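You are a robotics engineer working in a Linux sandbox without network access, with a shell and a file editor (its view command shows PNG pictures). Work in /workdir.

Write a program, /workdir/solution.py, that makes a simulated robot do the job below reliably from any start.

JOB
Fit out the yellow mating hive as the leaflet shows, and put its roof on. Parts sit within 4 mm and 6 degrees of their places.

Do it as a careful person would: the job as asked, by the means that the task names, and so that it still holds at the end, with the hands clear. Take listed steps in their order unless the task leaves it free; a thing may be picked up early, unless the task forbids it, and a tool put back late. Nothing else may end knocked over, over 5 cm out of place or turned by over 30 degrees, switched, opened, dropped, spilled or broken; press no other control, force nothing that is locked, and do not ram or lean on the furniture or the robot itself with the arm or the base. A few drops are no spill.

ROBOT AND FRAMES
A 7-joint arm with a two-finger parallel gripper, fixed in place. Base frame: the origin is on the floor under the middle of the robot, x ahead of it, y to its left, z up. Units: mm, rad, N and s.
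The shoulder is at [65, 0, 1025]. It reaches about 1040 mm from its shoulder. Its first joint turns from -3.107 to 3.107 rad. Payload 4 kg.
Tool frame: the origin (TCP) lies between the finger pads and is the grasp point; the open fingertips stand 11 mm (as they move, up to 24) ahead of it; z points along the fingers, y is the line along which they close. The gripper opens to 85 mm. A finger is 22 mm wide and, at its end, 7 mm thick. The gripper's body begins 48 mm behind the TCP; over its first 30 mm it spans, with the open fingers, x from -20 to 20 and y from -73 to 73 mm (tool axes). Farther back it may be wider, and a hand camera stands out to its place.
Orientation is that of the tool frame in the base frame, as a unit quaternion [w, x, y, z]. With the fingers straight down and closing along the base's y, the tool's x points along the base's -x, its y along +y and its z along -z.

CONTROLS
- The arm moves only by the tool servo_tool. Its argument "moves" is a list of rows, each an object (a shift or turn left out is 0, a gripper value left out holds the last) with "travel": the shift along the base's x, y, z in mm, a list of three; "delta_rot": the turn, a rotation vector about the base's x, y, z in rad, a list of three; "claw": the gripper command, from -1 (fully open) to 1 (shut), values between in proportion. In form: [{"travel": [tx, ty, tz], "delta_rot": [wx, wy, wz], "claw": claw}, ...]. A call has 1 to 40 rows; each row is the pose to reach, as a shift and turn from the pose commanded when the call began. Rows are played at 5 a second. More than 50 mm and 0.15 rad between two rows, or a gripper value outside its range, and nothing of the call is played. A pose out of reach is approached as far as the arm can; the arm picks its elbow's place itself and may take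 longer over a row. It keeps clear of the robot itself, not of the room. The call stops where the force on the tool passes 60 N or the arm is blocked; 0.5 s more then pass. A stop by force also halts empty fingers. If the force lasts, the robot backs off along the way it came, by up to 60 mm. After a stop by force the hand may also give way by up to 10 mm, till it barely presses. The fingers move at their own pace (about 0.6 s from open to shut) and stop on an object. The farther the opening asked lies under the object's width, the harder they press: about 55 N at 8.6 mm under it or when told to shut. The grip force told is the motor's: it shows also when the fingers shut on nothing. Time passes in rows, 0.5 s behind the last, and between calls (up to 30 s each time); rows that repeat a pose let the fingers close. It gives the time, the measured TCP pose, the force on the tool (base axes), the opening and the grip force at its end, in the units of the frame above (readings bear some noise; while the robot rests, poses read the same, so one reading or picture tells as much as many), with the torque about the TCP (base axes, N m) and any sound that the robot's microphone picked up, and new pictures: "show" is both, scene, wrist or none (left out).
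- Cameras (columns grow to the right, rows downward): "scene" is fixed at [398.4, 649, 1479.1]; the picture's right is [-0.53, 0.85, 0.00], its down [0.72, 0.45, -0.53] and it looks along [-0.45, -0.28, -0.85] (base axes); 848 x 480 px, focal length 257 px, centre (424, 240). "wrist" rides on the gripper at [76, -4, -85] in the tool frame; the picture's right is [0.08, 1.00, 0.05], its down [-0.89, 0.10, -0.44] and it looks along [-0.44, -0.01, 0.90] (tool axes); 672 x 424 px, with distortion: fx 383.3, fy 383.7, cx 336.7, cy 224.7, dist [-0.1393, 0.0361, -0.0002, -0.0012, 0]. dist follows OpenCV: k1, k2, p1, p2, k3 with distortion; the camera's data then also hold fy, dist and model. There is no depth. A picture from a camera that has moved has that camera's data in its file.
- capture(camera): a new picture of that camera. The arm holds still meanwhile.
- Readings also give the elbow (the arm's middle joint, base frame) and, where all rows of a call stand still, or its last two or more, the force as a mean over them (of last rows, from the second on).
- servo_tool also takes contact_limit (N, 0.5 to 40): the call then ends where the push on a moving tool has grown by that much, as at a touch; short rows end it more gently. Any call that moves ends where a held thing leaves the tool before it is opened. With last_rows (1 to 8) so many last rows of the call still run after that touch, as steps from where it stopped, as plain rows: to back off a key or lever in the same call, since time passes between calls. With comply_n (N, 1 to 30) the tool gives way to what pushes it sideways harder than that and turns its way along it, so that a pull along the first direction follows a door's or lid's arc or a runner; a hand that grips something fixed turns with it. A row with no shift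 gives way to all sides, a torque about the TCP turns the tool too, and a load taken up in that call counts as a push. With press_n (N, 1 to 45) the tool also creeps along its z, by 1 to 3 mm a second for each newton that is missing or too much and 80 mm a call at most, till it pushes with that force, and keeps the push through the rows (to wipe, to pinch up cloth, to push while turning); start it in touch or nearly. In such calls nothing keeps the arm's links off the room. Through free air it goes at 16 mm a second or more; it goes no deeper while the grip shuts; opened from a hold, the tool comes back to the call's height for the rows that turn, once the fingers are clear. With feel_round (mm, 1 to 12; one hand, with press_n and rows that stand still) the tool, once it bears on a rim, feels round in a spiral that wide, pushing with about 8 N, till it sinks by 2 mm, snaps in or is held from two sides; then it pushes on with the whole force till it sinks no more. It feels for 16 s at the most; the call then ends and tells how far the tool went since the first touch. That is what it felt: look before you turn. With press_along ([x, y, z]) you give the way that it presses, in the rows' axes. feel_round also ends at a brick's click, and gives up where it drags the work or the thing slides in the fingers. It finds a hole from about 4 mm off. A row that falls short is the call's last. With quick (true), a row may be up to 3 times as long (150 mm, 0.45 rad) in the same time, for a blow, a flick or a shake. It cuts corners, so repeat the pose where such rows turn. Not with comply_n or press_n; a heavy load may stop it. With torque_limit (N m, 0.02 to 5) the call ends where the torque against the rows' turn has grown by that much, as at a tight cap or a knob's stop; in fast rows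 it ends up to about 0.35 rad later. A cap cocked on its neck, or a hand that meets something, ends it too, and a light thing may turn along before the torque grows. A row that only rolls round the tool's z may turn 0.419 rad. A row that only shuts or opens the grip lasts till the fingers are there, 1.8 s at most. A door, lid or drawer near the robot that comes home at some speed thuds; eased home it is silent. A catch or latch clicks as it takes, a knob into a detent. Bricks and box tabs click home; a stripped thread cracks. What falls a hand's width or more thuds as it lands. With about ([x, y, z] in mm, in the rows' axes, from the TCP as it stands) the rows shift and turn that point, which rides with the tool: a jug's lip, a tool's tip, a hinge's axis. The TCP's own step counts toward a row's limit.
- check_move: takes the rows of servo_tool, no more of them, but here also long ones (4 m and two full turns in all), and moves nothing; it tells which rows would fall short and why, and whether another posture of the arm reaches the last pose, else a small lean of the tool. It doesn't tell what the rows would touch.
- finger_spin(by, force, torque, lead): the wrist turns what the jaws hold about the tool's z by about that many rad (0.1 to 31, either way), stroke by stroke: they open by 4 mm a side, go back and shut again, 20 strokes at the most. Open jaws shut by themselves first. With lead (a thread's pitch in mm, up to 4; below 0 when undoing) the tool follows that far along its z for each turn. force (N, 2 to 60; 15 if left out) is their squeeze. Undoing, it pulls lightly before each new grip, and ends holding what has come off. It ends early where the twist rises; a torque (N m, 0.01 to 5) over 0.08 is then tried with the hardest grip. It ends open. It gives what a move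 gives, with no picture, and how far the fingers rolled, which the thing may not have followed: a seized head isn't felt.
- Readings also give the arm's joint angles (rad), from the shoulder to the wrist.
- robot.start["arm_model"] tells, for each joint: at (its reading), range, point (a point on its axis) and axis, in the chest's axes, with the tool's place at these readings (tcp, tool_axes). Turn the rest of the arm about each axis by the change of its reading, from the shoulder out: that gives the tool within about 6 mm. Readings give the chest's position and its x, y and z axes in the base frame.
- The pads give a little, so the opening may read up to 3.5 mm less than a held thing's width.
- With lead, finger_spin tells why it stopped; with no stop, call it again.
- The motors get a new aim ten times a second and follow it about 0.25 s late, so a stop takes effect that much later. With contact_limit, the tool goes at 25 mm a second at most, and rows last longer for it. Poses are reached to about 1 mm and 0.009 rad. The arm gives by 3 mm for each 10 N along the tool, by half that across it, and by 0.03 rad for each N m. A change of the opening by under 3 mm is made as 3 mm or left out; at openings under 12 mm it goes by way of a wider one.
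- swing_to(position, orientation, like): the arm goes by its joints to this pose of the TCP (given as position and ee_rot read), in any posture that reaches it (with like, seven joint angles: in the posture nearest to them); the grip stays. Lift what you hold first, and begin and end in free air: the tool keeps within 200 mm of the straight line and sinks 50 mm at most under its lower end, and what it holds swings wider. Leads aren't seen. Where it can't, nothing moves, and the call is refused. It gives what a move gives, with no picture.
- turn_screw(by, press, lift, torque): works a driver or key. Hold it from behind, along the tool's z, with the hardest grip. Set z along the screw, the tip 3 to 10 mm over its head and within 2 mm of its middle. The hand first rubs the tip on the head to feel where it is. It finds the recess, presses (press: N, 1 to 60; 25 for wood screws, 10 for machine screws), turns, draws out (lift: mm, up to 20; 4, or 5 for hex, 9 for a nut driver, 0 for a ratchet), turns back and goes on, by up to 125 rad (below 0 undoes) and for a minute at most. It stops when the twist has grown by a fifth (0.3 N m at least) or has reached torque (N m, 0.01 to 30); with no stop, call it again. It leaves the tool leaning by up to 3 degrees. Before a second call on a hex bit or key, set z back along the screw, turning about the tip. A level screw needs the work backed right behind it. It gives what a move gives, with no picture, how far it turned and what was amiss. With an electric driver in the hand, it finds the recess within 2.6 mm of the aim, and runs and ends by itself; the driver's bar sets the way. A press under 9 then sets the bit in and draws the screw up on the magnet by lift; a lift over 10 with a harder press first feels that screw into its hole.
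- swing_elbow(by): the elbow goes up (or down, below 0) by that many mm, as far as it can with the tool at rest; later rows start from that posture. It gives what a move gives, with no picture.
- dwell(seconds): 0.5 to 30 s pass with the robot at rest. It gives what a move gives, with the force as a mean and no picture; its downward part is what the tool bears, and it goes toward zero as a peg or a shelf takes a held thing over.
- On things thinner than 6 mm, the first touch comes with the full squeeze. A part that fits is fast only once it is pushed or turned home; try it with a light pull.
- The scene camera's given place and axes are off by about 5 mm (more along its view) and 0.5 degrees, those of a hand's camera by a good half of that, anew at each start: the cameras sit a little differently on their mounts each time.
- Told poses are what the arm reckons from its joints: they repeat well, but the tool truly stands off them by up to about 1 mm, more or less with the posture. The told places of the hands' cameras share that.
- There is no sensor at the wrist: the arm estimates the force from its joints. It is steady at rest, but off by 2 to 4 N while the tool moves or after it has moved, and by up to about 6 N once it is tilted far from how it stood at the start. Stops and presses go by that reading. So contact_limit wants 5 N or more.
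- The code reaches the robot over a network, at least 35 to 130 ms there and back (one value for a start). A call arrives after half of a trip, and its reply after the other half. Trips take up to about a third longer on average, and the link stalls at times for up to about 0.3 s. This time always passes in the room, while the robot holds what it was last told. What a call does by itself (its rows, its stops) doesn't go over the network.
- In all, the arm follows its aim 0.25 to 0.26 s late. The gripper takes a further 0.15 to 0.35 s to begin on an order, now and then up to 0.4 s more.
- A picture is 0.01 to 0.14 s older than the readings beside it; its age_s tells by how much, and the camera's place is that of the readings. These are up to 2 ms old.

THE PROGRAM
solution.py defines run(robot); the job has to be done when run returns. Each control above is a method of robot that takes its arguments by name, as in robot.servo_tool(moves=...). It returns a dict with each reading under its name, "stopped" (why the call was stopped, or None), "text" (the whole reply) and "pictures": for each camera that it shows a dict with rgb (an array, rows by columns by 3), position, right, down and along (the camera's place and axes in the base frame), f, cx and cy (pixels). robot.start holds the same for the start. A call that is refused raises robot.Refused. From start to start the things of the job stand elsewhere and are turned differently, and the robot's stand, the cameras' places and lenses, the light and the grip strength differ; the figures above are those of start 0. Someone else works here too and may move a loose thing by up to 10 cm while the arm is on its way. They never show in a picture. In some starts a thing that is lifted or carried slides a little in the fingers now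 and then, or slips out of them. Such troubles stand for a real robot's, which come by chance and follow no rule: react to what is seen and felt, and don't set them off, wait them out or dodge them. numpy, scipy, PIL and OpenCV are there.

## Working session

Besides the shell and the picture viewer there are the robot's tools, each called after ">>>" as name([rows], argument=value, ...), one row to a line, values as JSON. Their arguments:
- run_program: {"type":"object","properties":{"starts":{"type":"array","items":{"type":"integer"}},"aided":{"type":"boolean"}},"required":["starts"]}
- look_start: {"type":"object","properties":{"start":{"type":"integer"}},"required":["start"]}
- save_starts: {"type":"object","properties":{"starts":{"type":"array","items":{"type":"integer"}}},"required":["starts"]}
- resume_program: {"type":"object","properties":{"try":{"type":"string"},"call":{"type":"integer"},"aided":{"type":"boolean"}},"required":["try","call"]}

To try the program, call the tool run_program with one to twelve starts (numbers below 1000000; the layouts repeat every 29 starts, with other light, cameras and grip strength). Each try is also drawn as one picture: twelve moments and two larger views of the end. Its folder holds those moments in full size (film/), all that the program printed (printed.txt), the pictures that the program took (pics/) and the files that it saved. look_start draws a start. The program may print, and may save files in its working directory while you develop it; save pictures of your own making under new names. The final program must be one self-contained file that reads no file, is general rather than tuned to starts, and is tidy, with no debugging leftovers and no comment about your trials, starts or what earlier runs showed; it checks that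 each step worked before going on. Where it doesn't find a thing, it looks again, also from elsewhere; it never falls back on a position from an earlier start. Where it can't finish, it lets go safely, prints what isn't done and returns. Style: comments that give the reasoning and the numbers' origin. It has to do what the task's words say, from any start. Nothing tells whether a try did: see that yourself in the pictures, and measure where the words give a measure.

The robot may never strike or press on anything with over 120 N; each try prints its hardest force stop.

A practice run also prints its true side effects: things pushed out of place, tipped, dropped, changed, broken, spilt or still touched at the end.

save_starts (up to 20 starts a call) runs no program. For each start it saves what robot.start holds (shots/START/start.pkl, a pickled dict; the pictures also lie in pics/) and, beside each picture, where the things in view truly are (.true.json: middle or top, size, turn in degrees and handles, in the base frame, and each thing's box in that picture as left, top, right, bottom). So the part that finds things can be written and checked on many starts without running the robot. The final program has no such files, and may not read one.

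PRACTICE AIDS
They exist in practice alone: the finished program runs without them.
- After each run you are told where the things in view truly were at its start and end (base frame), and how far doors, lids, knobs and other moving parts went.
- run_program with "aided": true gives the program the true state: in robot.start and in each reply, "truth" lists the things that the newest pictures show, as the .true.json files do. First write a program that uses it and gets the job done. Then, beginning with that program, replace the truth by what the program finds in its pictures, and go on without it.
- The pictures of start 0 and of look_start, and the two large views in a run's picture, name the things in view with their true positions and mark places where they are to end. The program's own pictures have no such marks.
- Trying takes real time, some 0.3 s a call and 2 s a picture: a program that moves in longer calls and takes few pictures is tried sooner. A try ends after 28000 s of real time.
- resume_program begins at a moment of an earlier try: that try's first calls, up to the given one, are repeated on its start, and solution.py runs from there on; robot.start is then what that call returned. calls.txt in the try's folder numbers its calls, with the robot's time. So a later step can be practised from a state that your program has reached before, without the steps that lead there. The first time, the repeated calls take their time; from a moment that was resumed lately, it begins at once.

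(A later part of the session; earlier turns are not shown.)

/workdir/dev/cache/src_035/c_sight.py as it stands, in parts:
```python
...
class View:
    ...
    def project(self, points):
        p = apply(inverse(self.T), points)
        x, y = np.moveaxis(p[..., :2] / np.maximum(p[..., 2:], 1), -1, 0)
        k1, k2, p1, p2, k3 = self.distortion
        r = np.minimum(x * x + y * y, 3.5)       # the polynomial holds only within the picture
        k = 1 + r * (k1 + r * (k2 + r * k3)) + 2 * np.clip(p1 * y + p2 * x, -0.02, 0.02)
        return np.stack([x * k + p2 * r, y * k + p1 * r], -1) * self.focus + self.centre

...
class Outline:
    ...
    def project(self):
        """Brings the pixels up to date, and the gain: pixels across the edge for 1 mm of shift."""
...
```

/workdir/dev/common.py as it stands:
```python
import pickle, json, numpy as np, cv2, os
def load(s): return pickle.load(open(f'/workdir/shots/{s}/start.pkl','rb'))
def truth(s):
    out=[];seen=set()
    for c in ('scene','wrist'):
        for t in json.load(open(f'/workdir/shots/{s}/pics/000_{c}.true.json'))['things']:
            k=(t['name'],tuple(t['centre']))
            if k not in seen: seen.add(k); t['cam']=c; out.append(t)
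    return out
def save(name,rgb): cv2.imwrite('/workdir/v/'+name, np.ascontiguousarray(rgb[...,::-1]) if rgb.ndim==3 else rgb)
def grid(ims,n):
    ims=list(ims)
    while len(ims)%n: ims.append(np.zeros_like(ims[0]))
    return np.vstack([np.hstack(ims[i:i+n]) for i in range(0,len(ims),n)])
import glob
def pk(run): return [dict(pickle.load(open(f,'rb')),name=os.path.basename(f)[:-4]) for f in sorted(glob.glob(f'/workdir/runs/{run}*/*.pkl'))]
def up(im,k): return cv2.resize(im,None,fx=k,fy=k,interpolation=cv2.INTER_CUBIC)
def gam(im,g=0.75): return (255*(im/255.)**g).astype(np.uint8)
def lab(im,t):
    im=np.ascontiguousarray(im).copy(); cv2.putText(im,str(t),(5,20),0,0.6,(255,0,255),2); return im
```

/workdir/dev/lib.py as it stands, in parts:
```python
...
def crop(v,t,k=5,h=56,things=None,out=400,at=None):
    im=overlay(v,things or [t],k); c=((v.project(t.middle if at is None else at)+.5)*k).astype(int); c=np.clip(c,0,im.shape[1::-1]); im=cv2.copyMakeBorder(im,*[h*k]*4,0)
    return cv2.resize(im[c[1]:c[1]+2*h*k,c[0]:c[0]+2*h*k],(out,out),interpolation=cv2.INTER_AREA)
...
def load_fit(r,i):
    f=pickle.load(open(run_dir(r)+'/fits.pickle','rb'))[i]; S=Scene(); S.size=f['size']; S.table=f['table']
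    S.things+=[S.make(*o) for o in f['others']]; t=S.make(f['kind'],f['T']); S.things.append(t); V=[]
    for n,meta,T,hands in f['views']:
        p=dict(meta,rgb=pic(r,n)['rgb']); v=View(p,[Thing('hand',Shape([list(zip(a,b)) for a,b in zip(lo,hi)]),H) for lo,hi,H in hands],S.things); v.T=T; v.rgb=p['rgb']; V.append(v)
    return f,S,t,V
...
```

```bash
cd /workdir && cat src/g_job.py; cat dev/wrap.py dev/lg.sh
```

```text
# -------------------------------------------------------------------------------------- job

# Survey pictures: bearing and distance of the camera from the shoulder, and its outward lean.
# Together they take in all that the arm can reach between its right and its mast.
SURVEY = ((1.57, 510, 0.25), (1.13, 420, 0.42), (0.61, 420, 0.42), (0.09, 420, 0.42), (-0.44, 420, 0.42))
ORDER = ('excluder', 'feeder', 'frame', 'frame', 'frame', 'slide', 'crown board', 'roof')
MOVES, SETBACKS = 24, 9      # the most that one part is granted
TOUCH, BUMP = 6, 14     # N: the force reading wanders by 4 N, and by more on long or tilting moves
# Spreads of a held part in the tool's axes: the play of the fingers; how well it is known where
# they took it; and how far it may have slid and turned between them.
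SETTLING, TAKING = (0.3, 1, 0.3, 0.012, 0.003, 0.012), (1.8, 0.1, 1.8, 0.001, 0.01, 0.001)
SLIDING = (7, 0.1, 7, 0.001, 0.12, 0.001)
# Offsets at which a part is tried in its seat, in units of its play.
FEELING = ((0, 0), (0, 0), (0, 1), (0, -1), (1, 0), (-1, 0), (1, 1), (-1, -1), (1, -1), (-1, 1), (0, 2), (0, -2),
           (2, 0), (-2, 0))


class Job:
    def __init__(self, robot):
        self.robot, self.arm, self.scene = robot, Arm(robot), Scene()
        self.vantages = itertools.cycle(((0, 0), (0.1, 170), (0.3, 60), (0, 200)))
        self.view = View(robot.start['pictures']['wrist'], [], [])
        self.plan = Planner(self.arm, self.scene, inverse(self.arm.T) @ self.view.told)

    def picture(self):
        plan = self.plan
        view = self.view = View(self.robot.capture(camera='wrist')['pictures']['wrist'], [], self.scene.things)
        self.arm.T = view.told @ inverse(plan.mount)       # newer than the last reading
        view.T, view.hand = view.told @ self.scene.mount_error, plan.bodies(self.arm.T)
        if plan.held:
            plan.held.T = self.arm.T @ inverse(plan.grip.T)
        return view

    def rise(self):
        if self.plan.headroom(self.arm.aim) < 10:
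            self.arm.move(self.plan.above(self.arm.aim), contact_limit=BUMP)

    def travel(self, T):
        self.rise()
        top = self.plan.above(T)
        for angles in self.plan.route(top):
            self.arm.swing(angles)
        if abs(top - T).max() > 1:
            self.arm.move(T, contact_limit=BUMP)

    def picture_from(self, T):
        self.travel(T)
        return self.picture()

    def look_at(self, thing, side):
        return self.picture_from(self.plan.viewpoint(thing, side))

    def survey(self):
        """Pictures of the whole bench. Each survey is taken from other places than the last, as
        one thing may hide another."""
        shift, reach = next(self.vantages)
        views = []
        for bearing, far, lean in SURVEY:
            outward = level(bearing - shift)
            eye = self.arm.shoulder + (far + reach) * outward + (250 - reach / 2) * Z
            views.append(self.picture_from(self.plan.sighting(eye, (lean - reach / 900) * outward - Z, bearing - shift)))
        return views

    def measure(self):
        """Finds the bench and the things, and calibrates the camera on them."""
        scene, arm = self.scene, self.arm
        views = self.survey()
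        scene.begin(views)
        for kind in list(RESTS)[1:]:
            scene.things += [scene.make(kind, pose(), found=False) for _ in range(ORDER.count(kind) or 1)]
            scene.find(kind, views)
            if kind in ('crown board', 'hive', 'slide'):
                scene.calibrate(views, (4, 3, 2))
        scene.find_leaflet(views)
        scene.things.append(Thing('robot', ROBOT, pose(arm.shoulder)))
        # Only with the hand turned and tilted does an error of the mount differ from a shift of the things.
        hive = self.hive
        if not hive.found:
            raise Trouble('the hive was not found')
        for spin in (-1.6, 0, 1.6):
            T = standing(hive.middle, arm.bearing(hive.middle) + spin) @ DOWNWARD
            views.append(self.picture_from(self.plan.above(T, 80)))
            scene.align(views[-1])
        scene.calibrate(views, (5, 3, 2, 2))
        scene.update(views)
        scene.find_bench(views)
        if min(support(outlines([view], hive)) for view in views[-3:]) < 0.5:
            raise Trouble('the hive does not show at one place in all pictures')

    def seek(self, part, hints=()):
        """Looks from four sides for a part that may lie anyhow. If it shows only weakly or far from
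        the middle, it is looked at again there; if not at all, the places round about are searched."""
        scene, first = self.scene, part.T
        part.found, self.plan.tallest = False, 1.8 * RIM      # it may stand on top of something
        for search_round in range(6):
            views, guess = [], part.middle
            for azimuth in self.arm.bearing(guess) + (np.arange(4) + (search_round + 1) / 2) * np.pi / 2:
                with contextlib.suppress(Trouble):
                    views.append(self.look_at(part, 1.5 * Z + level(azimuth)))
            scene.confirm(views)
            worth, part.T = scene.hunt(part, views, [part.T, *hints]) if views else (0, first)
            if worth > (0 if search_round else 0.04) and np.linalg.norm((part.middle - guess)[:2]) < 90:
                part.found = True
                for kind in RESTS:      # it may have pushed something aside
                    scene.find(kind, views)
                break
            if not worth:
                part.T = moved(first, 170 * level(self.arm.bearing(guess) + search_round * np.pi / 2))
        self.plan.tallest = RIM

    def take_stock(self, kind, hints):
        """Clears the hand, and finds anew all that is not yet fitted."""
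        held = self.plan.held
        self.put_back()
        self.rise()
        self.arm.grip(WIDEST)
        if held and not held.found:
            self.seek(held, [self.origin.T, *hints])
        self.scene.update(self.survey())
        for part in self.scene.all(kind):
            if not part.found:
                self.seek(part, hints)

    @property
    def hive(self):
        return self.scene.all('hive')[0]

    def seats(self, holder, place, depth, home, play, drop=0, yaws=(0, np.pi)):
        size = self.scene.size
        return [Seat(holder, standing(size * np.array(place), yaw), size * depth, size * home, play, drop)
                for yaw in yaws]

    def drag(self, part, seats):
        """Drags a plate that cannot be gripped a stretch toward the bench's edge."""
        arm, plan, slide = self.arm, self.plan, self.scene.all('slide')[0]
        haul = Haul(plan, part, seats)
        if slide.found and haul.sweeps(slide) and sum(thing is slide for thing, _ in plan.tried) < 3:
            if self.carry(slide, [], [[seat for seat in plan.clearings(slide) if not haul.sweeps(slide.at(seat.T))]]):
                return
        poses = haul.next_leg()
        arm.grip(STRADDLE)
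        self.travel(moved(poses[0], 20 * Z))
        arm.line(moved(poses[0], -8 * Z), 1, contact_limit=TOUCH)
        # With 10 N on them the fingertips hold the plate better than the bench does.
        offset = pose(difference(poses[0], arm.aim)[0])
        arm.play([offset @ T for A, B in zip(poses[:1] + poses, poses) for T in waypoints(A, B, 3)],
                 press_n=10, press_along=[0, 0, -1])
        part.T, arm.aim = arm.T @ inverse(poses[0]) @ part.T, arm.T
        arm.line(moved(arm.aim, 30 * Z), 5)
        arm.aim = arm.T
        self.rise()
        arm.grip(WIDEST)
        self.seek(part)

    def take(self, part, grip, views):
        """Grips a part and lifts it clear."""
        arm, plan, scooping = self.arm, self.plan, grip.scoop is not None
        goal = entered(part, Seat(None, part.T), grip).T @ grip.T
        opening = plan.opening(part, goal, grip.width)[0]
        arm.grip(opening)
        self.scene.refit(part, views + [self.picture_from(goal @ pose(-BACK_OFF * Z))])
        self.origin = entered(part, plan.present_seat(part), grip)
        goal = self.origin.T @ grip.T
        arm.move(goal @ pose(-0.7 * BACK_OFF * Z), contact_limit=BUMP)
        if arm.line(goal, 3, contact_limit=TOUCH) and scooping:
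            arm.line(moved(goal, self.origin.aside), 3, contact_limit=BUMP)
        goal = moved(goal, scooping * self.origin.aside)
        short = np.linalg.norm(difference(arm.T, goal)[0])
        if short < 3:
            arm.grip(0)
        # The pads give by up to 3.5 mm, and a skewed part turns square to them.
        if short >= 3 or not (-4.5 if grip.firm else -11) < arm.opening - grip.width < 2:
            felt = f'stopped {short:.0f} mm short of' if short >= 3 else f'shut to {arm.opening} mm on'
            self.withdraw(opening)
            raise Trouble(f'the fingers {felt} the {part.kind}')
        # The pads have centred and squared the part; its other three freedoms stay as they were.
        shift, rotation = difference(pose(), inverse(goal) @ arm.T)
        self.taken = grip.T @ moved(pose(), shift * (1, 0, 1), rotation * Y)
        plan.held, plan.grip = part, grip._replace(T=self.taken)
        if self.origin.aside.any() and not scooping:
            arm.move(moved(arm.aim, self.origin.aside), contact_limit=BUMP)
        arm.move(moved(arm.aim, (self.origin.depth + HOVER) * Z), contact_limit=25)

    def check_hold(self, view):
        """Measures how the part sits in the fingers. If it slides at all, it is mostly downward, as
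        it is turned now or was on its way. Where the picture tells nothing, the last measure stands."""
        plan, tool = self.plan, self.arm.T
        T = tool @ inverse(self.taken)
        up = T[:3, :3] @ self.origin.T[2, :3]
        ups = unit(np.linspace(Z, up, 1 if up[2] > 0.9 else 4))
        trials = [(moved(T, -sink * up), (SETTLING, TAKING, SETTLING), 0.045 * np.sqrt(sink))
                  for sink, up in [(0, Z), *itertools.product((3, 5, 7, 10, 13), ups)]]
        trials += [(start, (SETTLING, SLIDING, SETTLING), 0.25) for start in (plan.held.T, moved(T, -7 * Z))]
        best_fit(plan.held, [view], trials, tool @ pose(12 * Z))
        if support(outlines([view], plan.held)) > SURE:
            plan.grip = plan.grip._replace(T=inverse(plan.held.T) @ tool)

    def put(self, seat):
        """Lowers the held part into a seat until it bears there, and lets go. Where it is caught
        on the way, it is lifted a little, looked at again and tried a little to one side."""
        arm, plan, part = self.arm, self.plan, self.plan.held
        wide = part.kind in ('crown board', 'roof')       # these hide the hive below them

        def over(height, offset=(0, 0)):
            return moved(seat_pose(seat) @ pose((*offset, 0)) @ plan.grip.T, height * Z)

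        def look():
            if seat.holder:
                self.check_hold(self.picture())
                if not wide:
                    self.scene.refit(seat.holder, [self.view])

        if wide and seat.holder:
            self.scene.refit(seat.holder, [self.picture_from(T) for T in plan.lookouts(over(0), seat.holder, self.view)])
        aside = (0, -4 if part.kind == 'slide' and seat.holder is self.hive else 0)    # off the wall
        self.travel(plan.above(over(seat.depth + HOVER, aside)))
        look()
        height = seat.depth
        arm.move(over(height + 8, aside), contact_limit=BUMP)
        for offset in np.array(FEELING) * seat.play:
            look()
            if arm.line(over(height + 4, offset), 2, contact_limit=TOUCH):
                arm.line(over(-12, offset), 2, contact_limit=TOUCH)
            height = arm.T[2, 3] - over(0)[2, 3]
            if height < -10:
                raise Trouble(f'nothing bears the {part.kind} at its place')
            if height < seat.home:
                part.T = seat_pose(seat)
                return self.withdraw(min(plan.opening(part, arm.T, plan.grip.width)[0], arm.opening + 11))
            arm.move(moved(arm.aim, 7 * Z), 3)
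        raise Trouble(f'the {part.kind} stops {height:.0f} mm above its place')

    def withdraw(self, opening):
        """Opens the fingers as far as given, and takes them out along their axis."""
        self.plan.held = None
        self.arm.grip(opening)
        self.arm.line(self.arm.aim @ pose(-BACK_OFF * Z), contact_limit=BUMP)
        self.rise()
        self.arm.grip(WIDEST)

    def put_back(self):
        """Sets a held part down where it came from, or else on the bare bench, or else on whatever
        is below it. One that has slipped out is thought to lie under the hand."""
        arm, plan, part = self.arm, self.plan, self.plan.held
        if not part:
            return
        seats = [seat for seat in plan.clearings(part) if plan.merit(part, seat, plan.grip) > -np.inf]
        for seat in [self.origin, *seats[:2], None][int(self.origin.aside.any()):]:
            with contextlib.suppress(Trouble):
                arm.grip(0)
                part.T = arm.T @ inverse(plan.grip.T)
                fall = (self.scene.table - part.heights.min()) * Z
                if arm.opening < plan.grip.width / 2:
                    plan.held, part.T, part.found = None, moved(part.T, fall), False
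                elif seat:
                    self.put(seat)
                else:
                    arm.line(moved(arm.aim, fall), contact_limit=TOUCH)
                    part.T = arm.T @ inverse(plan.grip.T)
                    self.withdraw(arm.opening + 11)
            if not plan.held:
                return
        raise Trouble(f'the {part.kind} cannot be set down')

    def inspect(self, thing, twist):
        """Looks at a thing from two sides, and at the hive if the thing is on it. If it does not
        show, it is looked at from two other sides. Gives the views."""
        fitted = thing.gap(self.hive) < 2
        T = (self.hive if fitted else thing).T
        front = -1.3 * T[:3, 1] * (1, 1, 0) * (thing.kind in ('slide', 'roof'))      # from there the entrance shows
        for turned, least in ((twist, SURE), (twist + 0.7, FAINT + 0.05)):
            views = [self.look_at(thing, 1.3 * Z + apply(turn(s * turned * Z), front + s * level(yaw_of(T))))
                     for s in SIDES]
            with contextlib.suppress(Trouble):
                if fitted:
                    self.scene.refit(self.hive, views, least)
                if self.scene.refit(thing, views, least):
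                    return views
        thing.found = False
        raise Trouble(f'the {thing.kind} was not found')

    def carry(self, part, views, stages):
        """Moves a part to a seat of the earliest stage that it can reach. Tells whether there was one."""
        grip, seat = self.plan.choose(part, stages)
        if grip:
            if seat.holder and not (seat.holder is self.hive and seat.holder.found):
                self.inspect(seat.holder, 0)      # it may be out of view once the part is held
            self.plan.tried.append((part, grip))
            self.take(part, grip, views)
            self.put(seat)
        return bool(grip)

    def install(self, kind, seats, slots=()):
        """Gets a part into one of its seats, and ends only when it has been seen there."""
        plan, failed = self.plan, []

        def turn_of(part):
            """A part that has reached the hive comes first, and one that lies under another last."""
            return plan.hindrance(part) > 3, part.gap(self.hive) > 2, failed.count(part), misfit(part, seats)

        part = trouble = None
        for _ in range(MOVES):
            try:
                if trouble:
                    self.take_stock(kind, [seat_pose(seats[0])])
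                part = min((thing for thing in self.scene.loose if thing.kind == kind), key=turn_of)
                views = self.inspect(part, -0.4 * (len(failed) % 3 == 2))
                if misfit(part, seats) < 0.9:
                    part.holder = self.hive
                    return
                if kind == 'excluder':
                    if not self.carry(part, views, [seats]):
                        self.drag(part, seats)
                elif not self.carry(part, views, [seats, slots] + 2 * [plan.clearings(part)]):
                    raise Trouble(f'no grip on the {kind} is in reach')
                trouble = None
            except Trouble as met:
                if len(failed) == SETBACKS:
                    raise
                print(f'Looking again, as {met}.')
                trouble, failed = met, failed + [part]
        raise Trouble(f'the {kind} could not be brought to its place')

    def stand_clear(self):
        self.put_back()
        self.travel(self.plan.above(self.arm.aim, 120))

    def work(self):
        try:
            self.measure()
        except Trouble:
            self.measure()
        hive, block = self.hive, self.scene.all('block')[0]
        self.install('excluder', self.seats(hive, (GROOVE, 0, FLOOR), RIM - FLOOR, 22, (1, 1.5)))
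        self.install('feeder', self.seats(hive, (68, 0, FLOOR), RIM - FLOOR, 15, (2, 2)))
        for x in NOTCHES:
            self.install('frame', self.seats(hive, (x, 0, NOTCH - 78), RIM - NOTCH + 78, 8.3, (1, 1), drop=7))
        slots = [seat for y, yaw in ((SHORT_SLOT, 0), (5, np.pi / 2), (42, np.pi / 2), (80, np.pi / 2))
                 for seat in self.seats(block, (0, y, SLOT_FLOOR), SLOT_TOP - SLOT_FLOOR, 13, (1, 0.5), 6, (yaw, yaw + np.pi))]
        self.install('slide', self.seats(hive, (ENTRANCE, -WALL - GUIDE_GAP / 2, FLOOR), GUIDE_TOP - FLOOR, 18, (1.5, 0.8), 8, [0]),
                     slots)
        self.install('crown board', self.seats(hive, (0, 0, LEDGE), RIM - LEDGE, 2.3, (1.5, 1.5)))
        self.install('roof', self.seats(hive, (0, 0, 102), RIM - 102, 5, (1.5, 1.5)))


def run(robot):
    job = Job(robot)
    try:
        job.work()
        print('The hive is fitted out and has its roof on.')
    except (Trouble, robot.Refused) as trouble:
        fitted = [thing.kind for thing in job.scene.things if thing.holder]
        print(f'Not done, as {trouble}. Still to be fitted: {", ".join(ORDER[len(fitted):])}.')
    with contextlib.suppress(Trouble, robot.Refused):
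        job.stand_clear()


# ---- development wrapper
import pickle, time, traceback, sys
np.set_printoptions(suppress=True, precision=1, linewidth=220, sign=' ')
_log = None; _n = [0]; _job = [None]; _truth = [None]
def L(*a): print(*a, file=_log, flush=True)
def D(A, B):
    s, r = difference(pose(), inverse(A) @ B); return '[%.1f %.1f %.1f | %.1f %.1f %.1f]' % (*s, *np.degrees(r))
NAMES={'hive':'hive body','roof':'hive roof','crown board':'crown board','frame':'wax frame','stand':'frame stand','feeder':'fondant feeder','excluder':'queen excluder','block':'slotted block','slide':'entrance slide','leaflet':'mating hive leaflet'}
def _err(t):
    Ls = [o for o in _truth[0] or [] if o['name'] == NAMES.get(t.kind)]
    if not Ls: return ''
    m = t.middle; o = min(Ls, key=lambda o: np.linalg.norm(o['centre'] - m)); per = 360 if t.kind in ('hive', 'block', 'leaflet') else 180
    return 'ERR %.1f,%.1f,%.1f/%.1f tilt %s' % (*(m - o['centre']), (np.degrees(yaw_of(t.T)) - o['yaw'] + per / 2) % per - per / 2, o.get('tilt'))
class _Proxy:
    def __init__(s, r): s._r = r; s.start = r.start; s.Refused = r.Refused
    def __getattr__(s, k):
        f = getattr(s._r, k)
        def g(**kw):
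            r = f(**kw); _n[0] += 1
            if k == 'capture': _truth[0] = r.get('truth')
            return r
        return g
def _patch(cls, name):
    def deco(f):
        old = getattr(cls, name); setattr(cls, name, lambda self, *a, **k: f(old, self, *a, **k))
    return deco
@_patch(Arm, 'arrived')
def _(old, s, T):
    sh, ro = difference(T, s.T); snd = [l for l in s.reply['text'].split('\n') if l.split(':')[0] not in ('time','position','ee_rot','force','wrist_torque','grip_width','gripper_force','joint angles','elbow','chest position','chest axes','truth','mean force','stops so far',"joints allow a turn about the tool's z of")]
    L('   #%d t%.0f' % (_n[0], s.reply['time']), sys._getframe(2).f_code.co_name[:4], s.T[:3, 3].round(), 'e', sh, ro * 1000, 'F', s.reply['force'], 'w', s.opening, *[x.replace('the force on the tool changed by as much as was asked','TOUCH').split("; the commanded")[0][:200] for x in snd]); return old(s, T)
@_patch(View, '__init__')
def _(old, s, p, *a):
    old(s, p, *a); s.n = _n[0]; s.meta = {k: v for k, v in p.items() if k != 'rgb'}
_bf = best_fit; _fits = []
def best_fit(thing, views, trials, frame):
    T0 = thing.T; _bf(thing, views, trials, frame); M = pose(thing.shape.middle); r = ['%.2f(%.0f)' % (shows(l.view, thing), l.weight.sum()) for l in outlines(views, thing)]
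    L('  fit%d' % len(_fits), thing.kind, sys._getframe(1).f_code.co_name[0] + '.' + sys._getframe(2).f_code.co_name, [v.n for v in views], *r, D(T0 @ M, thing.T @ M), _err(thing))
    S = _job[0].scene
    _fits.append(dict(kind=thing.kind, T0=T0, T=thing.T, trials=trials, frame=frame, size=S.size, table=S.table, r=r, others=[(t.kind, t.T) for t in S.things if t is not thing and t.kind in MODELS], views=[(v.n, v.meta, v.T, [(h.shape.lo, h.shape.hi, h.T) for h in v.hand if h.shape is not thing.shape]) for v in views], truth=_truth[0]))
def _trace(cls, name):
    @_patch(cls, name)
    def _(old, s, *a, **k):
        L(name.upper(), *[x.kind for x in a if isinstance(x, Thing)], *[x for x in a if isinstance(x, str)], 'cpu %.0f' % time.process_time())
        return old(s, *a, **k)
for _k in ('drag', 'take', 'put', 'withdraw', 'take_stock', 'put_back', 'install'):
    if hasattr(Job, _k): _trace(Job, _k)
@_patch(Trouble, '__init__')
def _(old, s, *a): old(s, *a); L('TROUBLE', *a)
@_patch(Job, '__init__')
def _(old, s, r): _job[0] = s; old(s, r)
@_patch(Job, 'measure')
def _(old, s, *a):
    r = old(s, *a); S = s.scene
    L('MEASURED table %.1f size %.4f (%.1f) mount' % (S.table, S.size, S.size * 224), D(pose(), S.mount_error), *['\n   %s %s %.0f %s' % (t.kind, t.middle, np.degrees(yaw_of(t.T)), _err(t)) for t in S.things]); return r
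@_patch(Planner, 'choose')
def _(old, s, part, *a):
    g, seat = old(s, part, *a)
    if g: L('  choose %.0f+%.0f' % (s.merit(part, entered(part, s.present_seat(part), g), g), s.merit(part, seat, g)), g.T[:3, 3], 'lean %.0f w %.0f' % (np.degrees(np.arccos(-g.T[2, 2])), g.width), g.firm if g.scoop is None else 'SCOOP%.0f' % g.cost, seat.holder and seat.holder.kind)
    return g, seat
@_patch(Scene, 'update')
def _(old, s, views):
    T = [t.middle for t in s.loose]; old(s, views)
    L('  update', *['%s %s %.2f moved %.0f;' % (t.kind, t.found, support(outlines(views, t)), np.linalg.norm(t.middle - m)) for t, m in zip(s.loose, T) if not t.found or np.linalg.norm(t.middle - m) > 3])
@_patch(Scene, 'hunt')
def _(old, s, t, views, hints):
    _seeks.append(dict(_state(), kind=t.kind, index=s.things.index(t), views=_views(views), truth=[o for o in _truth[0] or [] if o['name'] == NAMES[t.kind]], hints=hints))
    w, T = old(s, t, views, hints)
    L('  hunt%d' % (len(_seeks) - 1), t.kind, len(views), 'w %.3f' % w, t.at(T).middle - s.table * Z, 'off %.0f tilt %.0f' % (np.linalg.norm((t.at(T).middle - t.middle)[:2]), np.degrees(np.arccos(np.clip(T[2, 2], -1, 1)))), _err(t.at(T)), *[u.kind for u in s.things if not u.found and u is not t]); return w, T
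@_patch(Job, 'check_hold')
def _(old, s, v):
    G = s.plan.grip.T; old(s, v); L('  hold', D(G, s.plan.grip.T), 'total', D(s.taken, s.plan.grip.T))
@_patch(Arm, 'line')
def _(old, s, T, pace=20, **k):
    r = old(s, T, pace, **k); f = sys._getframe(2)
    if f.f_code.co_name == 'put' and (not r or T[2, 3] < f.f_locals['over'](-2)[2, 3]): L('  height %.1f' % (s.T[2, 3] - f.f_locals['over'](0)[2, 3]), f.f_locals['offset'])
    return r
@_patch(Job, 'inspect')
def _(old, s, part, *a):
    r = old(s, part, *a)
    if part.gap(s.hive) < 2: L('  seen', part.kind, D(s.hive.T, part.T), '/k', apply(inverse(s.hive.T), part.T[:3, 3]) / s.scene.size)
    return r
_states = []; _DROPS = {}; _rng = np.random.default_rng(0); _seeks = []
def _state():
    j = _job[0]; S = j.scene
    return dict(n=_n[0], start={k: j.robot.start[k] for k in ('arm_model', 'chest position', 'chest axes')}, mount=j.plan.mount, table=S.table, size=S.size, mount_error=S.mount_error,
                things=[(t.kind, t.T, bool(t.holder), t.found) for t in S.things], places=S.places, bench=(S.bench.shape.lo, S.bench.shape.hi, S.bench.T))
def _views(V): return [(v.n, v.meta, v.T, [(h.shape.lo, h.shape.hi, h.T) for h in v.hand]) for v in V]
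@_patch(Job, 'picture')
def _(old, s):
    r = old(s)
    if s.scene.bench: _states.append(_state())
    return r
@_patch(Arm, 'swing')
def _(old, s, angles):
    held = _job[0].plan.held; todo = _DROPS.get(held.kind) if held else None
    if todo and todo[0] is not None:
        Ts = [s.tool(q) for q in np.linspace(s.angles, angles, 400)]; way = np.cumsum([0] + [np.linalg.norm(difference(a, b)[0]) for a, b in zip(Ts, Ts[1:])])
        t = np.cumsum([0] + [max(np.linalg.norm(difference(a, b)[0]) / 25, np.linalg.norm(difference(a, b)[1]) / 0.13) for a, b in zip(Ts, Ts[1:])])
        idx = np.searchsorted(t, np.arange(1, t[-1])).tolist()[:36] + [399] * (3 if t[-1] < 36 else 0); dist = min(todo.pop(0), way[idx[-3]]); k = int(np.searchsorted(way[idx], dist)); idx = idx[:k + 2]
        rows = [dict(travel=difference(s.aim, Ts[i])[0].tolist(), delta_rot=difference(s.aim, Ts[i])[1].tolist(), **({'claw': 1 - 2 * min(s.opening + 14, 85) / 85} if j >= k - 1 else {})) for j, i in enumerate(idx)]
        s.read(s.robot.servo_tool(moves=rows)); s.aim = Ts[idx[-1]] if np.linalg.norm(difference(s.T, Ts[idx[-1]])[0]) < 4 else s.T; L('DROPPED', held.kind, 'after %.0f' % dist)
        raise Trouble('the part has slipped out of the fingers')
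    return old(s, angles)
@_patch(Job, 'withdraw')
def _(old, s, *a):
    todo = _DROPS.get(s.plan.held.kind) if s.plan.held else None
    if todo and todo[0] is None: todo.pop(0)
    return old(s, *a)
_run = run
def run(robot):
    global _log, _rng
    _rng = np.random.default_rng(int(abs(sum(robot.start['position'])) * 1000))
    _log = open('log.txt', 'w'); t0 = time.time()
    pickle.dump(robot.start, open('start.pickle', 'wb'))
    try: _run(_Proxy(robot))
    except Exception: L(traceback.format_exc()); print('CRASH')
    L('END real %.0f cpu %.0f calls %d' % (time.time() - t0, time.process_time(), _n[0]))
    for n, o in (('fits', _fits), ('states', _states), ('seeks', _seeks)): pickle.dump(o, open(n + '.pickle', 'wb'))
#!/bin/sh
for d in /workdir/runs/$1_start${2:-*}; do python3 - $d <<'P'
import sys,re
out=['== '+sys.argv[1].split('start')[1]]
for l in open(sys.argv[1]+'/log.txt'):
    l=l.strip()
    if l.startswith('fit'): last=re.sub(r' \[[^]]*\]| tilt.*','',l)
    if l.startswith('INSTALL'): out.append('|'+l.split()[1][:2])
    elif l.startswith('choose') and 'lean' in l:
        m=re.match(r'(-?\w+)\+(-?\w+)',l.split()[1]); out.append('>'+l.split()[-1][:1]+('(%s)'%l.split()[1] if min(float(m[1]),float(m[2]))<45 else '')+'S'*('SCOOP' in l))
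    elif l.startswith('height'): out.append('%.0f'%float(l.split()[1]))
    elif 'TOUCH' in l or 'left the tool' in l: pass
    elif l.startswith('TROUBLE'): out.append('!!'+(last if 'not show' in l else 'SLIP' if 'slipped' in l else l[8:60])+'!!')
    elif l.startswith('#') and not re.search(r'w [\d.]+$',l): out.append('<'+l.split()[0]+l.split(' w ')[1][4:80].replace('stopped in row','').replace('the arm was ','')+'>')
    elif l.startswith('hold'):
        v=[float(x) for x in re.findall(r'-?[\d.]+',l)][:6]
        if max(map(abs,v[:3]))>2.5 or max(map(abs,v[3:]))>1.5: out.append('hold(%.0f,%.0f,%.0f|%.0f)'%(*v[:3],max(v[3:],key=abs)))
    elif l.startswith('hunt'):
        w=l.split(); e=re.search(r'ERR ([-\d.,]+)/\S+ tilt (\S+)(.*)',l); out.append('%s(%s o%s T%s %s)'%(w[0],w[4][1:4],l.split('off ')[1].split()[0],l.split('tilt ')[1].split()[0],'e%.0f T%s%s'%(max(abs(float(x)) for x in e[1].split(',')),e[2],e[3]) if e else ''))
    elif l.startswith('update '):
        u=[x.strip() for x in l[7:].split(';') if x and ('False' in x or int(x.split()[-1])>8)]
        if u: out.append('update(%s)'%'; '.join(u))
    elif l.startswith(('DROPPED','DRAG')): out.append(l[:4])
    elif l.startswith('END') or 'Error' in l: out.append(l[:100])
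print(*out)
P
done
```

```bash
cd /workdir && d=$(ls -d runs/035_start76); grep -n "slide" $d/log.txt | head -50 | cut -c1-220; cat $d/printed.txt | head -20; ls $d
```

```text
26:   slide [ 117.4  722.2  751.9] 132 ERR 7.4,5.2,-4.1/-1.5 tilt 92 
222:INSTALL slide cpu 59
228:  fit40 slide r.inspect [167, 171] 0.59(85) 0.65(91) [1.2 -4.9 8.7 | 1.9 -0.9 10.6] ERR 0.2,0.3,0.9/-0.4 tilt 92
234:TAKE slide cpu 60
242:  fit42 slide r.take [167, 171, 184] 0.59(84) 0.65(91) 0.57(64) [0.0 -0.1 0.0 | -0.0 -0.0 0.2] ERR 0.1,0.3,0.9/-0.4 tilt 92
251:TROUBLE the fingers shut to 0.0 mm on the slide
252:TAKE_STOCK slide cpu 60
265:  fit43 slide r.inspect [206, 208] 0.59(85) 0.66(90) [0.4 0.2 0.1 | 0.1 0.2 0.1] ERR 0.3,0.2,0.9/-0.3 tilt 92
271:TAKE slide cpu 63
276:  fit45 slide r.take [206, 208, 218] 0.59(83) 0.66(90) 0.71(102) [0.0 0.0 0.1 | -0.0 -0.1 0.1] ERR 0.2,0.1,0.9/-0.3 tilt 92
285:TROUBLE the fingers shut to 0.0 mm on the slide
286:TAKE_STOCK slide cpu 63
299:  fit46 slide r.inspect [240, 242] 0.61(85) 0.66(89) [0.1 0.2 0.1 | -0.1 0.1 0.2] ERR 0.2,0.3,0.7/0.0 tilt 92
305:TAKE slide cpu 65
313:  fit48 slide r.take [240, 242, 255] 0.58(85) 0.66(89) 0.59(66) [-0.1 0.3 0.1 | 0.0 0.1 -0.1] ERR 0.2,0.1,0.4/-0.1 tilt 92
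322:TROUBLE the fingers shut to 0.0 mm on the slide
323:TAKE_STOCK slide cpu 65
336:  fit49 slide r.inspect [277, 279] 0.58(89) 0.65(89) [0.2 0.3 0.1 | 0.0 0.1 -0.1] ERR -0.4,0.1,1.3/0.0 tilt 92
342:TAKE slide cpu 68
349:  fit51 slide r.take [277, 279, 291] 0.57(89) 0.64(90) 0.62(102) [-0.1 0.0 0.5 | -0.1 0.1 0.1] ERR -0.6,-0.3,1.3/-0.0 tilt 92
358:TROUBLE the fingers shut to 0.0 mm on the slide
359:TAKE_STOCK slide cpu 68
373:  fit52 slide r.inspect [314, 316] 0.58(89) 0.66(90) [0.2 0.4 0.0 | 0.1 -0.0 0.0] ERR -0.5,0.3,1.4/-0.1 tilt 92
379:TAKE slide cpu 70
387:  fit54 slide r.take [314, 316, 329] 0.54(89) 0.66(90) 0.55(73) [0.1 0.2 0.3 | -0.1 0.1 -0.0] ERR -0.7,0.1,1.2/-0.2 tilt 92
396:TROUBLE the fingers shut to 0.0 mm on the slide
397:TAKE_STOCK slide cpu 71
410:  fit55 slide r.inspect [351, 353] 0.58(89) 0.67(90) [0.2 0.3 0.1 | 0.1 0.1 0.1] ERR -0.6,0.1,1.4/-0.2 tilt 92
416:TAKE slide cpu 73
423:  fit57 slide r.take [351, 353, 365] 0.56(89) 0.66(91) 0.71(102) [0.0 0.1 0.6 | -0.1 -0.0 0.1] ERR -1.1,-0.3,1.3/-0.2 tilt 92
432:TROUBLE the fingers shut to 0.0 mm on the slide
433:TAKE_STOCK slide cpu 74
446:  fit58 slide r.inspect [387, 389] 0.57(89) 0.64(89) [0.1 0.3 -0.1 | -0.1 -0.0 0.1] ERR -0.7,0.0,1.5/-0.1 tilt 92
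452:TAKE slide cpu 76
460:  fit60 slide r.take [387, 389, 402] 0.62(89) 0.64(89) 0.54(72) [0.1 0.1 -0.0 | 0.1 0.0 0.0] ERR -0.7,0.0,1.3/-0.1 tilt 92
469:TROUBLE the fingers shut to 0.0 mm on the slide
470:TAKE_STOCK slide cpu 76
483:  fit61 slide r.inspect [424, 426] 0.60(89) 0.65(89) [0.1 0.4 0.0 | 0.1 -0.0 -0.0] ERR -0.4,0.1,1.3/-0.1 tilt 92
489:TAKE slide cpu 78
497:  fit63 slide r.take [424, 426, 439] 0.61(89) 0.66(90) 0.48(75) [0.2 0.2 0.1 | -0.0 0.0 -0.1] ERR -0.6,0.1,1.1/-0.1 tilt 92
506:TROUBLE the fingers shut to 0.0 mm on the slide
507:TAKE_STOCK slide cpu 79
521:  fit64 slide r.inspect [462, 464] 0.57(89) 0.64(91) [0.4 -0.1 0.1 | -0.0 -0.1 0.0] ERR -0.7,0.1,1.6/-0.0 tilt 92
527:TAKE slide cpu 81
534:  fit66 slide r.take [462, 464, 476] 0.57(89) 0.65(90) 0.69(102) [-0.1 0.0 0.2 | 0.2 0.1 -0.0] ERR -0.8,-0.0,1.6/-0.2 tilt 92
543:TROUBLE the fingers shut to 0.0 mm on the slide
544:TAKE_STOCK slide cpu 82
557:  fit67 slide r.inspect [498, 500] 0.56(89) 0.66(90) [0.4 0.4 0.1 | -0.0 0.1 -0.1] ERR -0.8,-0.0,1.3/-0.1 tilt 92
563:TAKE slide cpu 84
571:  fit69 slide r.take [498, 500, 513] 0.56(89) 0.66(90) 0.56(71) [0.1 0.2 -0.1 | 0.1 -0.0 -0.2] ERR -0.8,0.0,1.0/-0.1 tilt 92
Looking again, as the fingers shut to 0.0 mm on the slide.
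Looking again, as the fingers shut to 0.0 mm on the slide.
Looking again, as the fingers shut to 0.0 mm on the slide.
Looking again, as the fingers shut to 0.0 mm on the slide.
Looking again, as the fingers shut to 0.0 mm on the slide.
Looking again, as the fingers shut to 0.0 mm on the slide.
Looking again, as the fingers shut to 0.0 mm on the slide.
Looking again, as the fingers shut to 0.0 mm on the slide.
Looking again, as the fingers shut to 0.0 mm on the slide.
Not done, as the fingers shut to 0.0 mm on the slide. Still to be fitted: slide, crown board, roof.
calls.txt
film
film.png
fits.pickle
log.txt
pics
printed.txt
seeks.pickle
solution.py
start.pickle
states.pickle
```

```bash
cd /workdir && cat dev/lib.py dev/pics.py dev/g6.py; cat dev/x10.py; cat dev/mkres.py
```

```text
import glob as _g
from common import *
for _f in sorted(_g.glob('/workdir/src/*.py')): exec(compile(open(_f).read(),_f,'exec'))
np.set_printoptions(suppress=True,precision=2,linewidth=220)
def tool_of(p): return pose(p['tcp'],Rotation.from_quat(np.roll(p['q'],-1)).as_matrix())
def view_of(p,things=()):
    T=tool_of(p); lens=apply(inverse(T),p['position']) if 'scene' not in p['name'] else np.array([80,0,-83.])
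    v=View(p,[Thing('hand',hand_shape(p['grip'],tuple(lens)),T)],things); v.rgb=p['rgb']; v.name=p['name']; return v
def truth_of(P):
    out={}
    for p in P:
        for t in p['truth'] or []:
            L=out.setdefault(t['name'],[])
            if all(np.linalg.norm(np.subtract(t['centre'],o['centre']))>8 for o in L): L.append(t)
    return out
def overlay(v,things,k=1.0,col=(0,255,255)):
    im=up(gam(v.rgb),k)
    for t in things:
        for l in outlines([v],t):
            w,o=l.match(2)
            for q,ww,oo in zip(l.pixels,w/l.weight,o): cv2.circle(im,tuple(np.round(((q+.5)*k-.5)*16).astype(int).tolist()),14,col if ww*np.exp(-.5*oo*oo)>.35 else (255,0,255),-1,cv2.LINE_AA,4)
    return im
RUNS=['012_start%d'%s for s in range(29,39)]+['011_start%d'%s for s in (10,15,18)]

NAMES={'hive':'hive body','roof':'hive roof','crown board':'crown board','frame':'wax frame','stand':'frame stand','feeder':'fondant feeder','excluder':'queen excluder','block':'slotted block','slide':'entrance slide','leaflet':'mating hive leaflet'}
def err(t,T):
    L=T.get(NAMES[t.kind])
    if not L: return '?'
    m=t.middle; o=min(L,key=lambda o:np.linalg.norm(o['centre']-m)); per=360 if t.kind in ('hive','block','leaflet') else 180
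    return '%.0f,%.0f,%.0f/%.0f'%(*(m-o['centre']),(np.degrees(yaw_of(t.T))-o['yaw']+per/2)%per-per/2)
def crop(v,t,k=5,h=56,things=None,out=400,at=None):
    im=overlay(v,things or [t],k); c=((v.project(t.middle if at is None else at)+.5)*k).astype(int); c=np.clip(c,0,im.shape[1::-1]); im=cv2.copyMakeBorder(im,*[h*k]*4,0)
    return cv2.resize(im[c[1]:c[1]+2*h*k,c[0]:c[0]+2*h*k],(out,out),interpolation=cv2.INTER_AREA)
class FakeRobot:
    def __init__(s,start): s.start=start
def true_scene(s):
    L={}
    for q in (s,s+29):
        if q<40:
            for t in truth(q):
                if q==s or t['name'] not in L or L[t['name']][0]['q']==q: t['q']=q; L.setdefault(t['name'],[]).append(t)
    h=L['hive body'][0]; S=Scene(); S.table=h['foot_top_z'][0]; S.size=k=h['size'][0]/224
    def add(kind,t,rest=pose()):
        th=S.make(kind,standing((0,0,S.table),np.radians(t['yaw']))@pose(rest[:3,3]*k,rest[:3,:3])); th.T=moved(th.T,(t['centre']-th.middle)*[1,1,0]); S.things.append(th); return th
    for kind in ('hive','roof','crown board','feeder'): add(kind,L[NAMES[kind]][0])
    F=[add('frame',t,pose((0,0,21))) for t in L['wax frame']]
    S.things.append(S.make('stand',standing((*np.mean([f.middle[:2] for f in F],0),S.table),yaw_of(F[0].T))))
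    e=add('excluder',L['queen excluder'][0],pose((0,0,6))); S.things.append(S.make('block',S.within(e,(0,-42.5,-6))))
    t=L['entrance slide'][0]; add('slide',t,RESTS['slide'][t['tilt']>85][0])
    if 'mating hive leaflet' in L:
        t=L['mating hive leaflet'][0]
        S.things.append(Thing('leaflet',Shape([(span(245), (0.72 * z - 40, 185), (z, z + 29)) for z in range(0, 290, 29)]),standing((*t['centre'][:2],S.table),np.radians(t['yaw']))@pose((0,30-t['size'][1]/2,0))))
    st=load(s); a=Arm(FakeRobot(st)); w=st['pictures']['wrist']
    S.things.append(Thing('robot',ROBOT,pose(a.shoulder)))
    return S,Planner(a,S,inverse(a.T)@pose(w['position'],square(np.column_stack([w['right'],w['down'],w['along']]))))
def run_dir(r): return _g.glob(f'/workdir/runs/{r.split("_")[0].zfill(3)}_start{r.split("_")[1]}')[0]
def pic(r,n):
    d=run_dir(r); f=sorted(_g.glob(d+'/pics/*_wrist.png'),key=lambda p:int(os.path.basename(p).split('_')[0]))[1+captures(r).index(n)][:-4]
    m=json.load(open(f+'.json')); m['rgb']=cv2.imread(f+'.png')[...,::-1]; return m
def load_fit(r,i):
    f=pickle.load(open(run_dir(r)+'/fits.pickle','rb'))[i]; S=Scene(); S.size=f['size']; S.table=f['table']
    S.things+=[S.make(*o) for o in f['others']]; t=S.make(f['kind'],f['T']); S.things.append(t); V=[]
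    for n,meta,T,hands in f['views']:
        p=dict(meta,rgb=pic(r,n)['rgb']); v=View(p,[Thing('hand',Shape([list(zip(a,b)) for a,b in zip(lo,hi)]),H) for lo,hi,H in hands],S.things); v.T=T; v.rgb=p['rgb']; V.append(v)
    return f,S,t,V
def D(A,B):
    s,r=difference(pose(),inverse(A)@B); return '[%.1f %.1f %.1f | %.1f %.1f %.1f]'%(*s,*np.degrees(r))
def captures(r): return [int(l.split()[0]) for l in open(run_dir(r)+'/calls.txt') if 'capture' in l]
def first_views(r,things,count=5):
    f=run_dir(r)+'/start.pickle'; st=pickle.load(open(f,'rb')) if os.path.exists(f) else load(int(r.split('_')[1])); a=Arm(FakeRobot(st)); mount=inverse(a.T)@View(st['pictures']['wrist'],[],[]).told; V=[]
    for n in captures(r)[:count]:
        p=pic(r,n); v=View(p,[],things); v.hand=[Thing('hand',hand_shape(85,tuple(mount[:3,3])),v.told@inverse(mount))]; v.rgb=p['rgb']; V.append(v)
    return V
LEAF=Shape([(span(245), (0.72 * z - 10, 215), (z, z + 29)) for z in range(0, 290, 29)])
def scene_of(st):
    S=Scene(); S.table,S.size,S.mount_error=st['table'],st['size'],st['mount_error']
    if 'places' in st: S.places=st['places']; lo,hi,T=st['bench']; S.bench=Thing('bench',Shape([list(zip(lo[0],hi[0]))]),T)
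    for kind,T,held,found in st['things']:
        t=S.make(kind,T) if kind in MODELS else Thing(kind,globals().get('LEAFLET',LEAF) if kind=='leaflet' else ROBOT,T); t.found,t.holder=found,held or None; S.things.append(t)
    for t in S.things:
        if t.holder: t.holder=S.all('hive')[0]
    return S
def views_of(r,L,S):
    V=[]
    for n,meta,T,hands in L:
        p=dict(meta,rgb=pic(r,n)['rgb']); v=View(p,[Thing('hand',Shape([list(zip(a,b)) for a,b in zip(lo,hi)]),H) for lo,hi,H in hands],S.things); v.T=T; v.rgb=p['rgb']; V.append(v)
    return V
def seeks(r): return pickle.load(open(run_dir(r)+'/seeks.pickle','rb'))
def load_seek(r,i):
    f=seeks(r)[i]; S=scene_of(f); return f,S,S.things[f['index']],views_of(r,f['views'],S)
def planner_of(r,f,S): return Planner(Arm(FakeRobot(pickle.load(open(run_dir(r)+'/start.pickle','rb')))),S,f['mount'])
DROPRUNS=['23_0']+['24_%d'%i for i in range(1,12)]
# pics.py run [slice] [cols] [scale]
from common import *
import sys
r=sys.argv[1]; d=glob.glob(f'/workdir/runs/{r.split("_")[0].zfill(3)}_start{r.split("_")[1]}')[0]
F=sorted(glob.glob(d+'/pics/*_wrist.png'),key=lambda p:int(os.path.basename(p).split('_')[0]))
F=eval('F[%s]'%sys.argv[2]) if len(sys.argv)>2 else F; n=int(sys.argv[3]) if len(sys.argv)>3 else 2; k=float(sys.argv[4]) if len(sys.argv)>4 else 2/n
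save('a.png',grid([lab(cv2.resize(gam(cv2.imread(f)[...,::-1]),None,fx=k,fy=k,interpolation=cv2.INTER_AREA),os.path.basename(f)[:3]) for f in F],n))
from f3 import *
def at_state(r,n):
    st=[s for s in pickle.load(open(run_dir(r)+'/states.pickle','rb')) if s['n']<=n][-1]; S=scene_of(st); return S,planner_of(r,st,S)
def setarm(P,T): P.arm.T=P.arm.aim=T; P.arm.angles=P.arm.joints(T)
if __name__=='__main__':
  for r,n in (('34_0',288),('34_10',158),('34_2',321)):
    S,P=at_state(r,n); e=S.all('excluder')[0]; fin=seats_of(S,'excluder'); g,seat=P.choose(e,[fin],[]); a=P.arm
    P.held,P.grip=e,g; a.opening=3; T=P.above(entered(e,Seat(None,e.T),g).T@g.T); setarm(P,T); G=P.above(moved(seat_pose(seat)@g.T,130*Z))
    print(r,a.wrist(T),a.slack(T),a.angles,a.joints(G))
    rb=S.all('robot')[0]
    print([(round(P.headroom(a.tool(q))),round(P.bodies(a.tool(q))[0].gap(rb)),round(mast_room(a.upper*bent(*q[:2])[:,2],a.wrist(a.tool(q)))[0])) for q in np.linspace(a.angles,a.joints(G),10)])
    try: print(len(P.route(G)))
    except Trouble: print('none')
def _run(robot):
    job = Job(robot); job.measure(); _DROPS['excluder'] = [_rng.uniform(0, 1) ** 1.2 * 300 + 20]
    job.install('excluder', job.seats(job.hive, (GROOVE, 0, FLOOR), RIM - FLOOR, 22, (1, 1.5))); print('OK')
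# mkres.py RUN STATE body.py : builds solution.py = src + wrap + restored state + body
import sys, base64, zlib, re
from lib import *
r, idx, body = sys.argv[1], int(sys.argv[2]), sys.argv[3]
d = run_dir(r)
if os.path.exists(d + '/states.pickle'):
    st = [s for s in pickle.load(open(d + '/states.pickle', 'rb')) if s['n'] <= idx][-1]
else:
    s0 = pickle.load(open(d + '/start.pickle', 'rb')); a = Arm(FakeRobot(s0))
    f = [f for f in pickle.load(open(d + '/fits.pickle', 'rb')) if f['views'][-1][0] <= idx][-1]
    n, meta, T, _ = f['views'][-1]; told = View(dict(meta, rgb=np.zeros((4, 4, 3))), [], []).told
    m = re.search(r'leaflet \[(.*?)\] (\S+)', open(d + '/log.txt').read())
    L = standing(np.array(m[1].split(), float), np.radians(float(m[2]))) @ pose((0, -102.5, -145))
    things = [(k, T_, False, True) for k, T_ in f['others'] + [(f['kind'], f['T'])]] + [('leaflet', L, False, True)]
    st = dict(n=n, start={k: s0[k] for k in ('arm_model', 'chest position', 'chest axes')}, mount=inverse(a.T) @ View(s0['pictures']['wrist'], [], []).told,
              table=f['table'], size=f['size'], mount_error=inverse(told) @ T, things=things, bench=[t[1][:3, 3] for t in things[:-1]])
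blob = base64.b64encode(zlib.compress(pickle.dumps(st))).decode()
src = ''.join(open(f).read() for f in sorted(_g.glob('/workdir/src/*.py'))) if 0 else ''.join(open(f).read() for f in sorted(glob.glob('/workdir/src/*.py')))
src += open('/workdir/dev/wrap.py').read() + '\n_BLOB = %r\n_N0 = %d\n' % (blob, idx) + open('/workdir/dev/restore.py').read() + open(body).read()
compile(src, 'solution.py', 'exec'); open('/workdir/solution.py', 'w').write(src); print('state at', st['n'])
```

```bash
cd /workdir && sed -n 228,251p runs/035_start76/log.txt | cut -c1-200; grep choose runs/035_start76/log.txt | tail -10; cd dev && export OMP_NUM_THREADS=1 && python - <<'E'
from lib import *
f,S,t,V=load_fit('35_76',42)
print(t.T, S.table, t.heights)
ims=[crop(v,t,h=60,out=420) for v in V]
def raw(v,t,k=5,h=60,out=420):
    im=up(gam(v.rgb),k); c=((v.project(t.middle)+.5)*k).astype(int); im=cv2.copyMakeBorder(im,*[h*k]*4,0)
    return cv2.resize(im[c[1]:c[1]+2*h*k,c[0]:c[0]+2*h*k],(out,out),interpolation=cv2.INTER_AREA)
save('a.png',grid(ims+[raw(v,t) for v in V],3))
E
```

```text
  fit40 slide r.inspect [167, 171] 0.59(85) 0.65(91) [1.2 -4.9 8.7 | 1.9 -0.9 10.6] ERR 0.2,0.3,0.9/-0.4 tilt 92
  choose 82+86 [  0.  -29.2  79.2] lean 60 w 15 True block
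   #172 t409 swin [  65.  673.  926.] e [ 0.   0.1  0.4] [-0.3  1.8  1.8] F [-0.1, 0.2, 0.3] w 85.2
   #174 t412 swin [  95.  622.  927.] e [ 0.7  0.2  0.4] [-0.9  0.4 -2. ] F [-0.3, 0.2, 0.2] w 85.2
   #175 t415 swin [ 194.  576.  971.] e [-0.2  0.2  0.3] [ 1.  -0.4  2.7] F [-0.1, -0.9, -0.3] w 85.2
  fit41 block r.inspect [173, 176] 0.78(399) 0.70(340) [-0.4 -0.2 -0.5 | 0.0 0.0 -0.3] ERR 0.3,-0.4,0.4/0.4 tilt 0
TAKE slide cpu 60
   #177 t416 grip [ 194.  576.  971.] e [-0.3  0.2  0.6] [ 2.3 -3.4  3.8] F [-0.1, -0.9, -0.1] w 18.8
   #178 t417 swin [ 194.  576.  971.] e [ 0.  0. -0.] [-0. -0. -0.] F [-0.1, -0.9, -0.2] w 18.8
   #179 t421 swin [ 113.  592.  931.] e [ 0.  -0.1  0.1] [ 3.4 -0.3 -2.2] F [0.4, -1.0, -0.3] w 18.8
   #180 t426 swin [  80.  629.  921.] e [ 0.1 -0.1 -0.1] [ 1.3 -1.3  4. ] F [0.1, -2.7, -0.7] w 18.8
   #181 t430 swin [  59.  684.  943.] e [ 0.3  0.1  0.1] [ 1.  -1.2 -2.5] F [0.0, -2.3, -0.4] w 18.8
   #182 t431 swin [  58.  684.  902.] e [-0.4 -0.  -0. ] [ 1.  -1.2 -2.5] F [-1.2, -1.2, 0.4] w 18.8
   #183 t435 play [  58.  684.  818.] e [-0.6 -0.  -1.2] [ 1.  -1.2 -2.5] F [-0.4, -0.6, 2.0] w 18.8
  fit42 slide r.take [167, 171, 184] 0.59(84) 0.65(91) 0.57(64) [0.0 -0.1 0.0 | -0.0 -0.0 0.2] ERR 0.1,0.3,0.9/-0.4 tilt 92
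   #185 t436 play [  65.  687.  807.] e [-0.1 -0.4  0.2] [ 2.6  0.9 -2.9] F [-0.6, 0.5, 1.9] w 18.8
   #186 t439 play [  79.  693.  779.] e [-0.  -0.8 -0.3] [ 2.6  0.9 -2.9] F [-1.2, 0.1, 1.1] w 18.8
   #187 t440 grip [  79.  694.  779.] e [ 0.2  0.3 -0.1] [ 2.6  0.9 -2.9] F [-1.3, -0.6, 0.1] w 0.0
WITHDRAW cpu 60
   #188 t441 grip [  79.  694.  779.] e [ 0.2  0.3 -0.1] [ 2.6  0.9 -2.9] F [-1.0, -0.6, 0.1] w 18.8
   #189 t444 play [  58.  684.  818.] e [-0.2 -0.3 -0.2] [ 2.6  0.9 -2.9] F [1.1, 0.0, -0.8] w 18.8
   #190 t447 play [  59.  684.  903.] e [-0.1 -0.1  0.4] [ 4.4  1.7 -2.4] F [-0.6, 0.5, -1.9] w 18.8
   #191 t449 grip [  59.  684.  903.] e [-0.  -0.1  0.1] [ 0.1  1.9 -3.4] F [-0.8, 0.4, -1.6] w 85.2
TROUBLE the fingers shut to 0.0 mm on the slide
  choose 82+86 [  0.  -29.2  79.2] lean 60 w 15 True block
  choose 82+86 [  0.  -29.2  79.2] lean 60 w 15 True block
  choose 76+109 [  0.  -28.4  81.7] lean 50 w 15 True block
  choose 76+109 [  0.  -28.4  81.7] lean 50 w 15 True block
  choose 86+93 [  0.  -29.2  79.2] lean 60 w 15 True block
  choose 85+93 [  0.  -29.2  79.2] lean 60 w 15 True block
  choose 76+109 [  0.  -28.4  81.7] lean 50 w 15 True block
  choose 86+93 [  0.  -29.2  79.2] lean 60 w 15 True block
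  choose 86+93 [  0.  -29.2  79.2] lean 60 w 15 True block
  choose 74+109 [  0.  -28.4  81.7] lean 50 w 15 True block
[[ -0.68   0.1   -0.73 139.69]
 [  0.71  -0.16  -0.68 743.07]
 [ -0.19  -0.98   0.04 747.93]
 [  0.     0.     0.     1.  ]] 742.5916353757499 [753.14 756.08 750.37 753.31 745.48 748.42 742.71 745.65 768.1  768.66 753.05 753.61 765.32 765.88 750.26 750.82]
```

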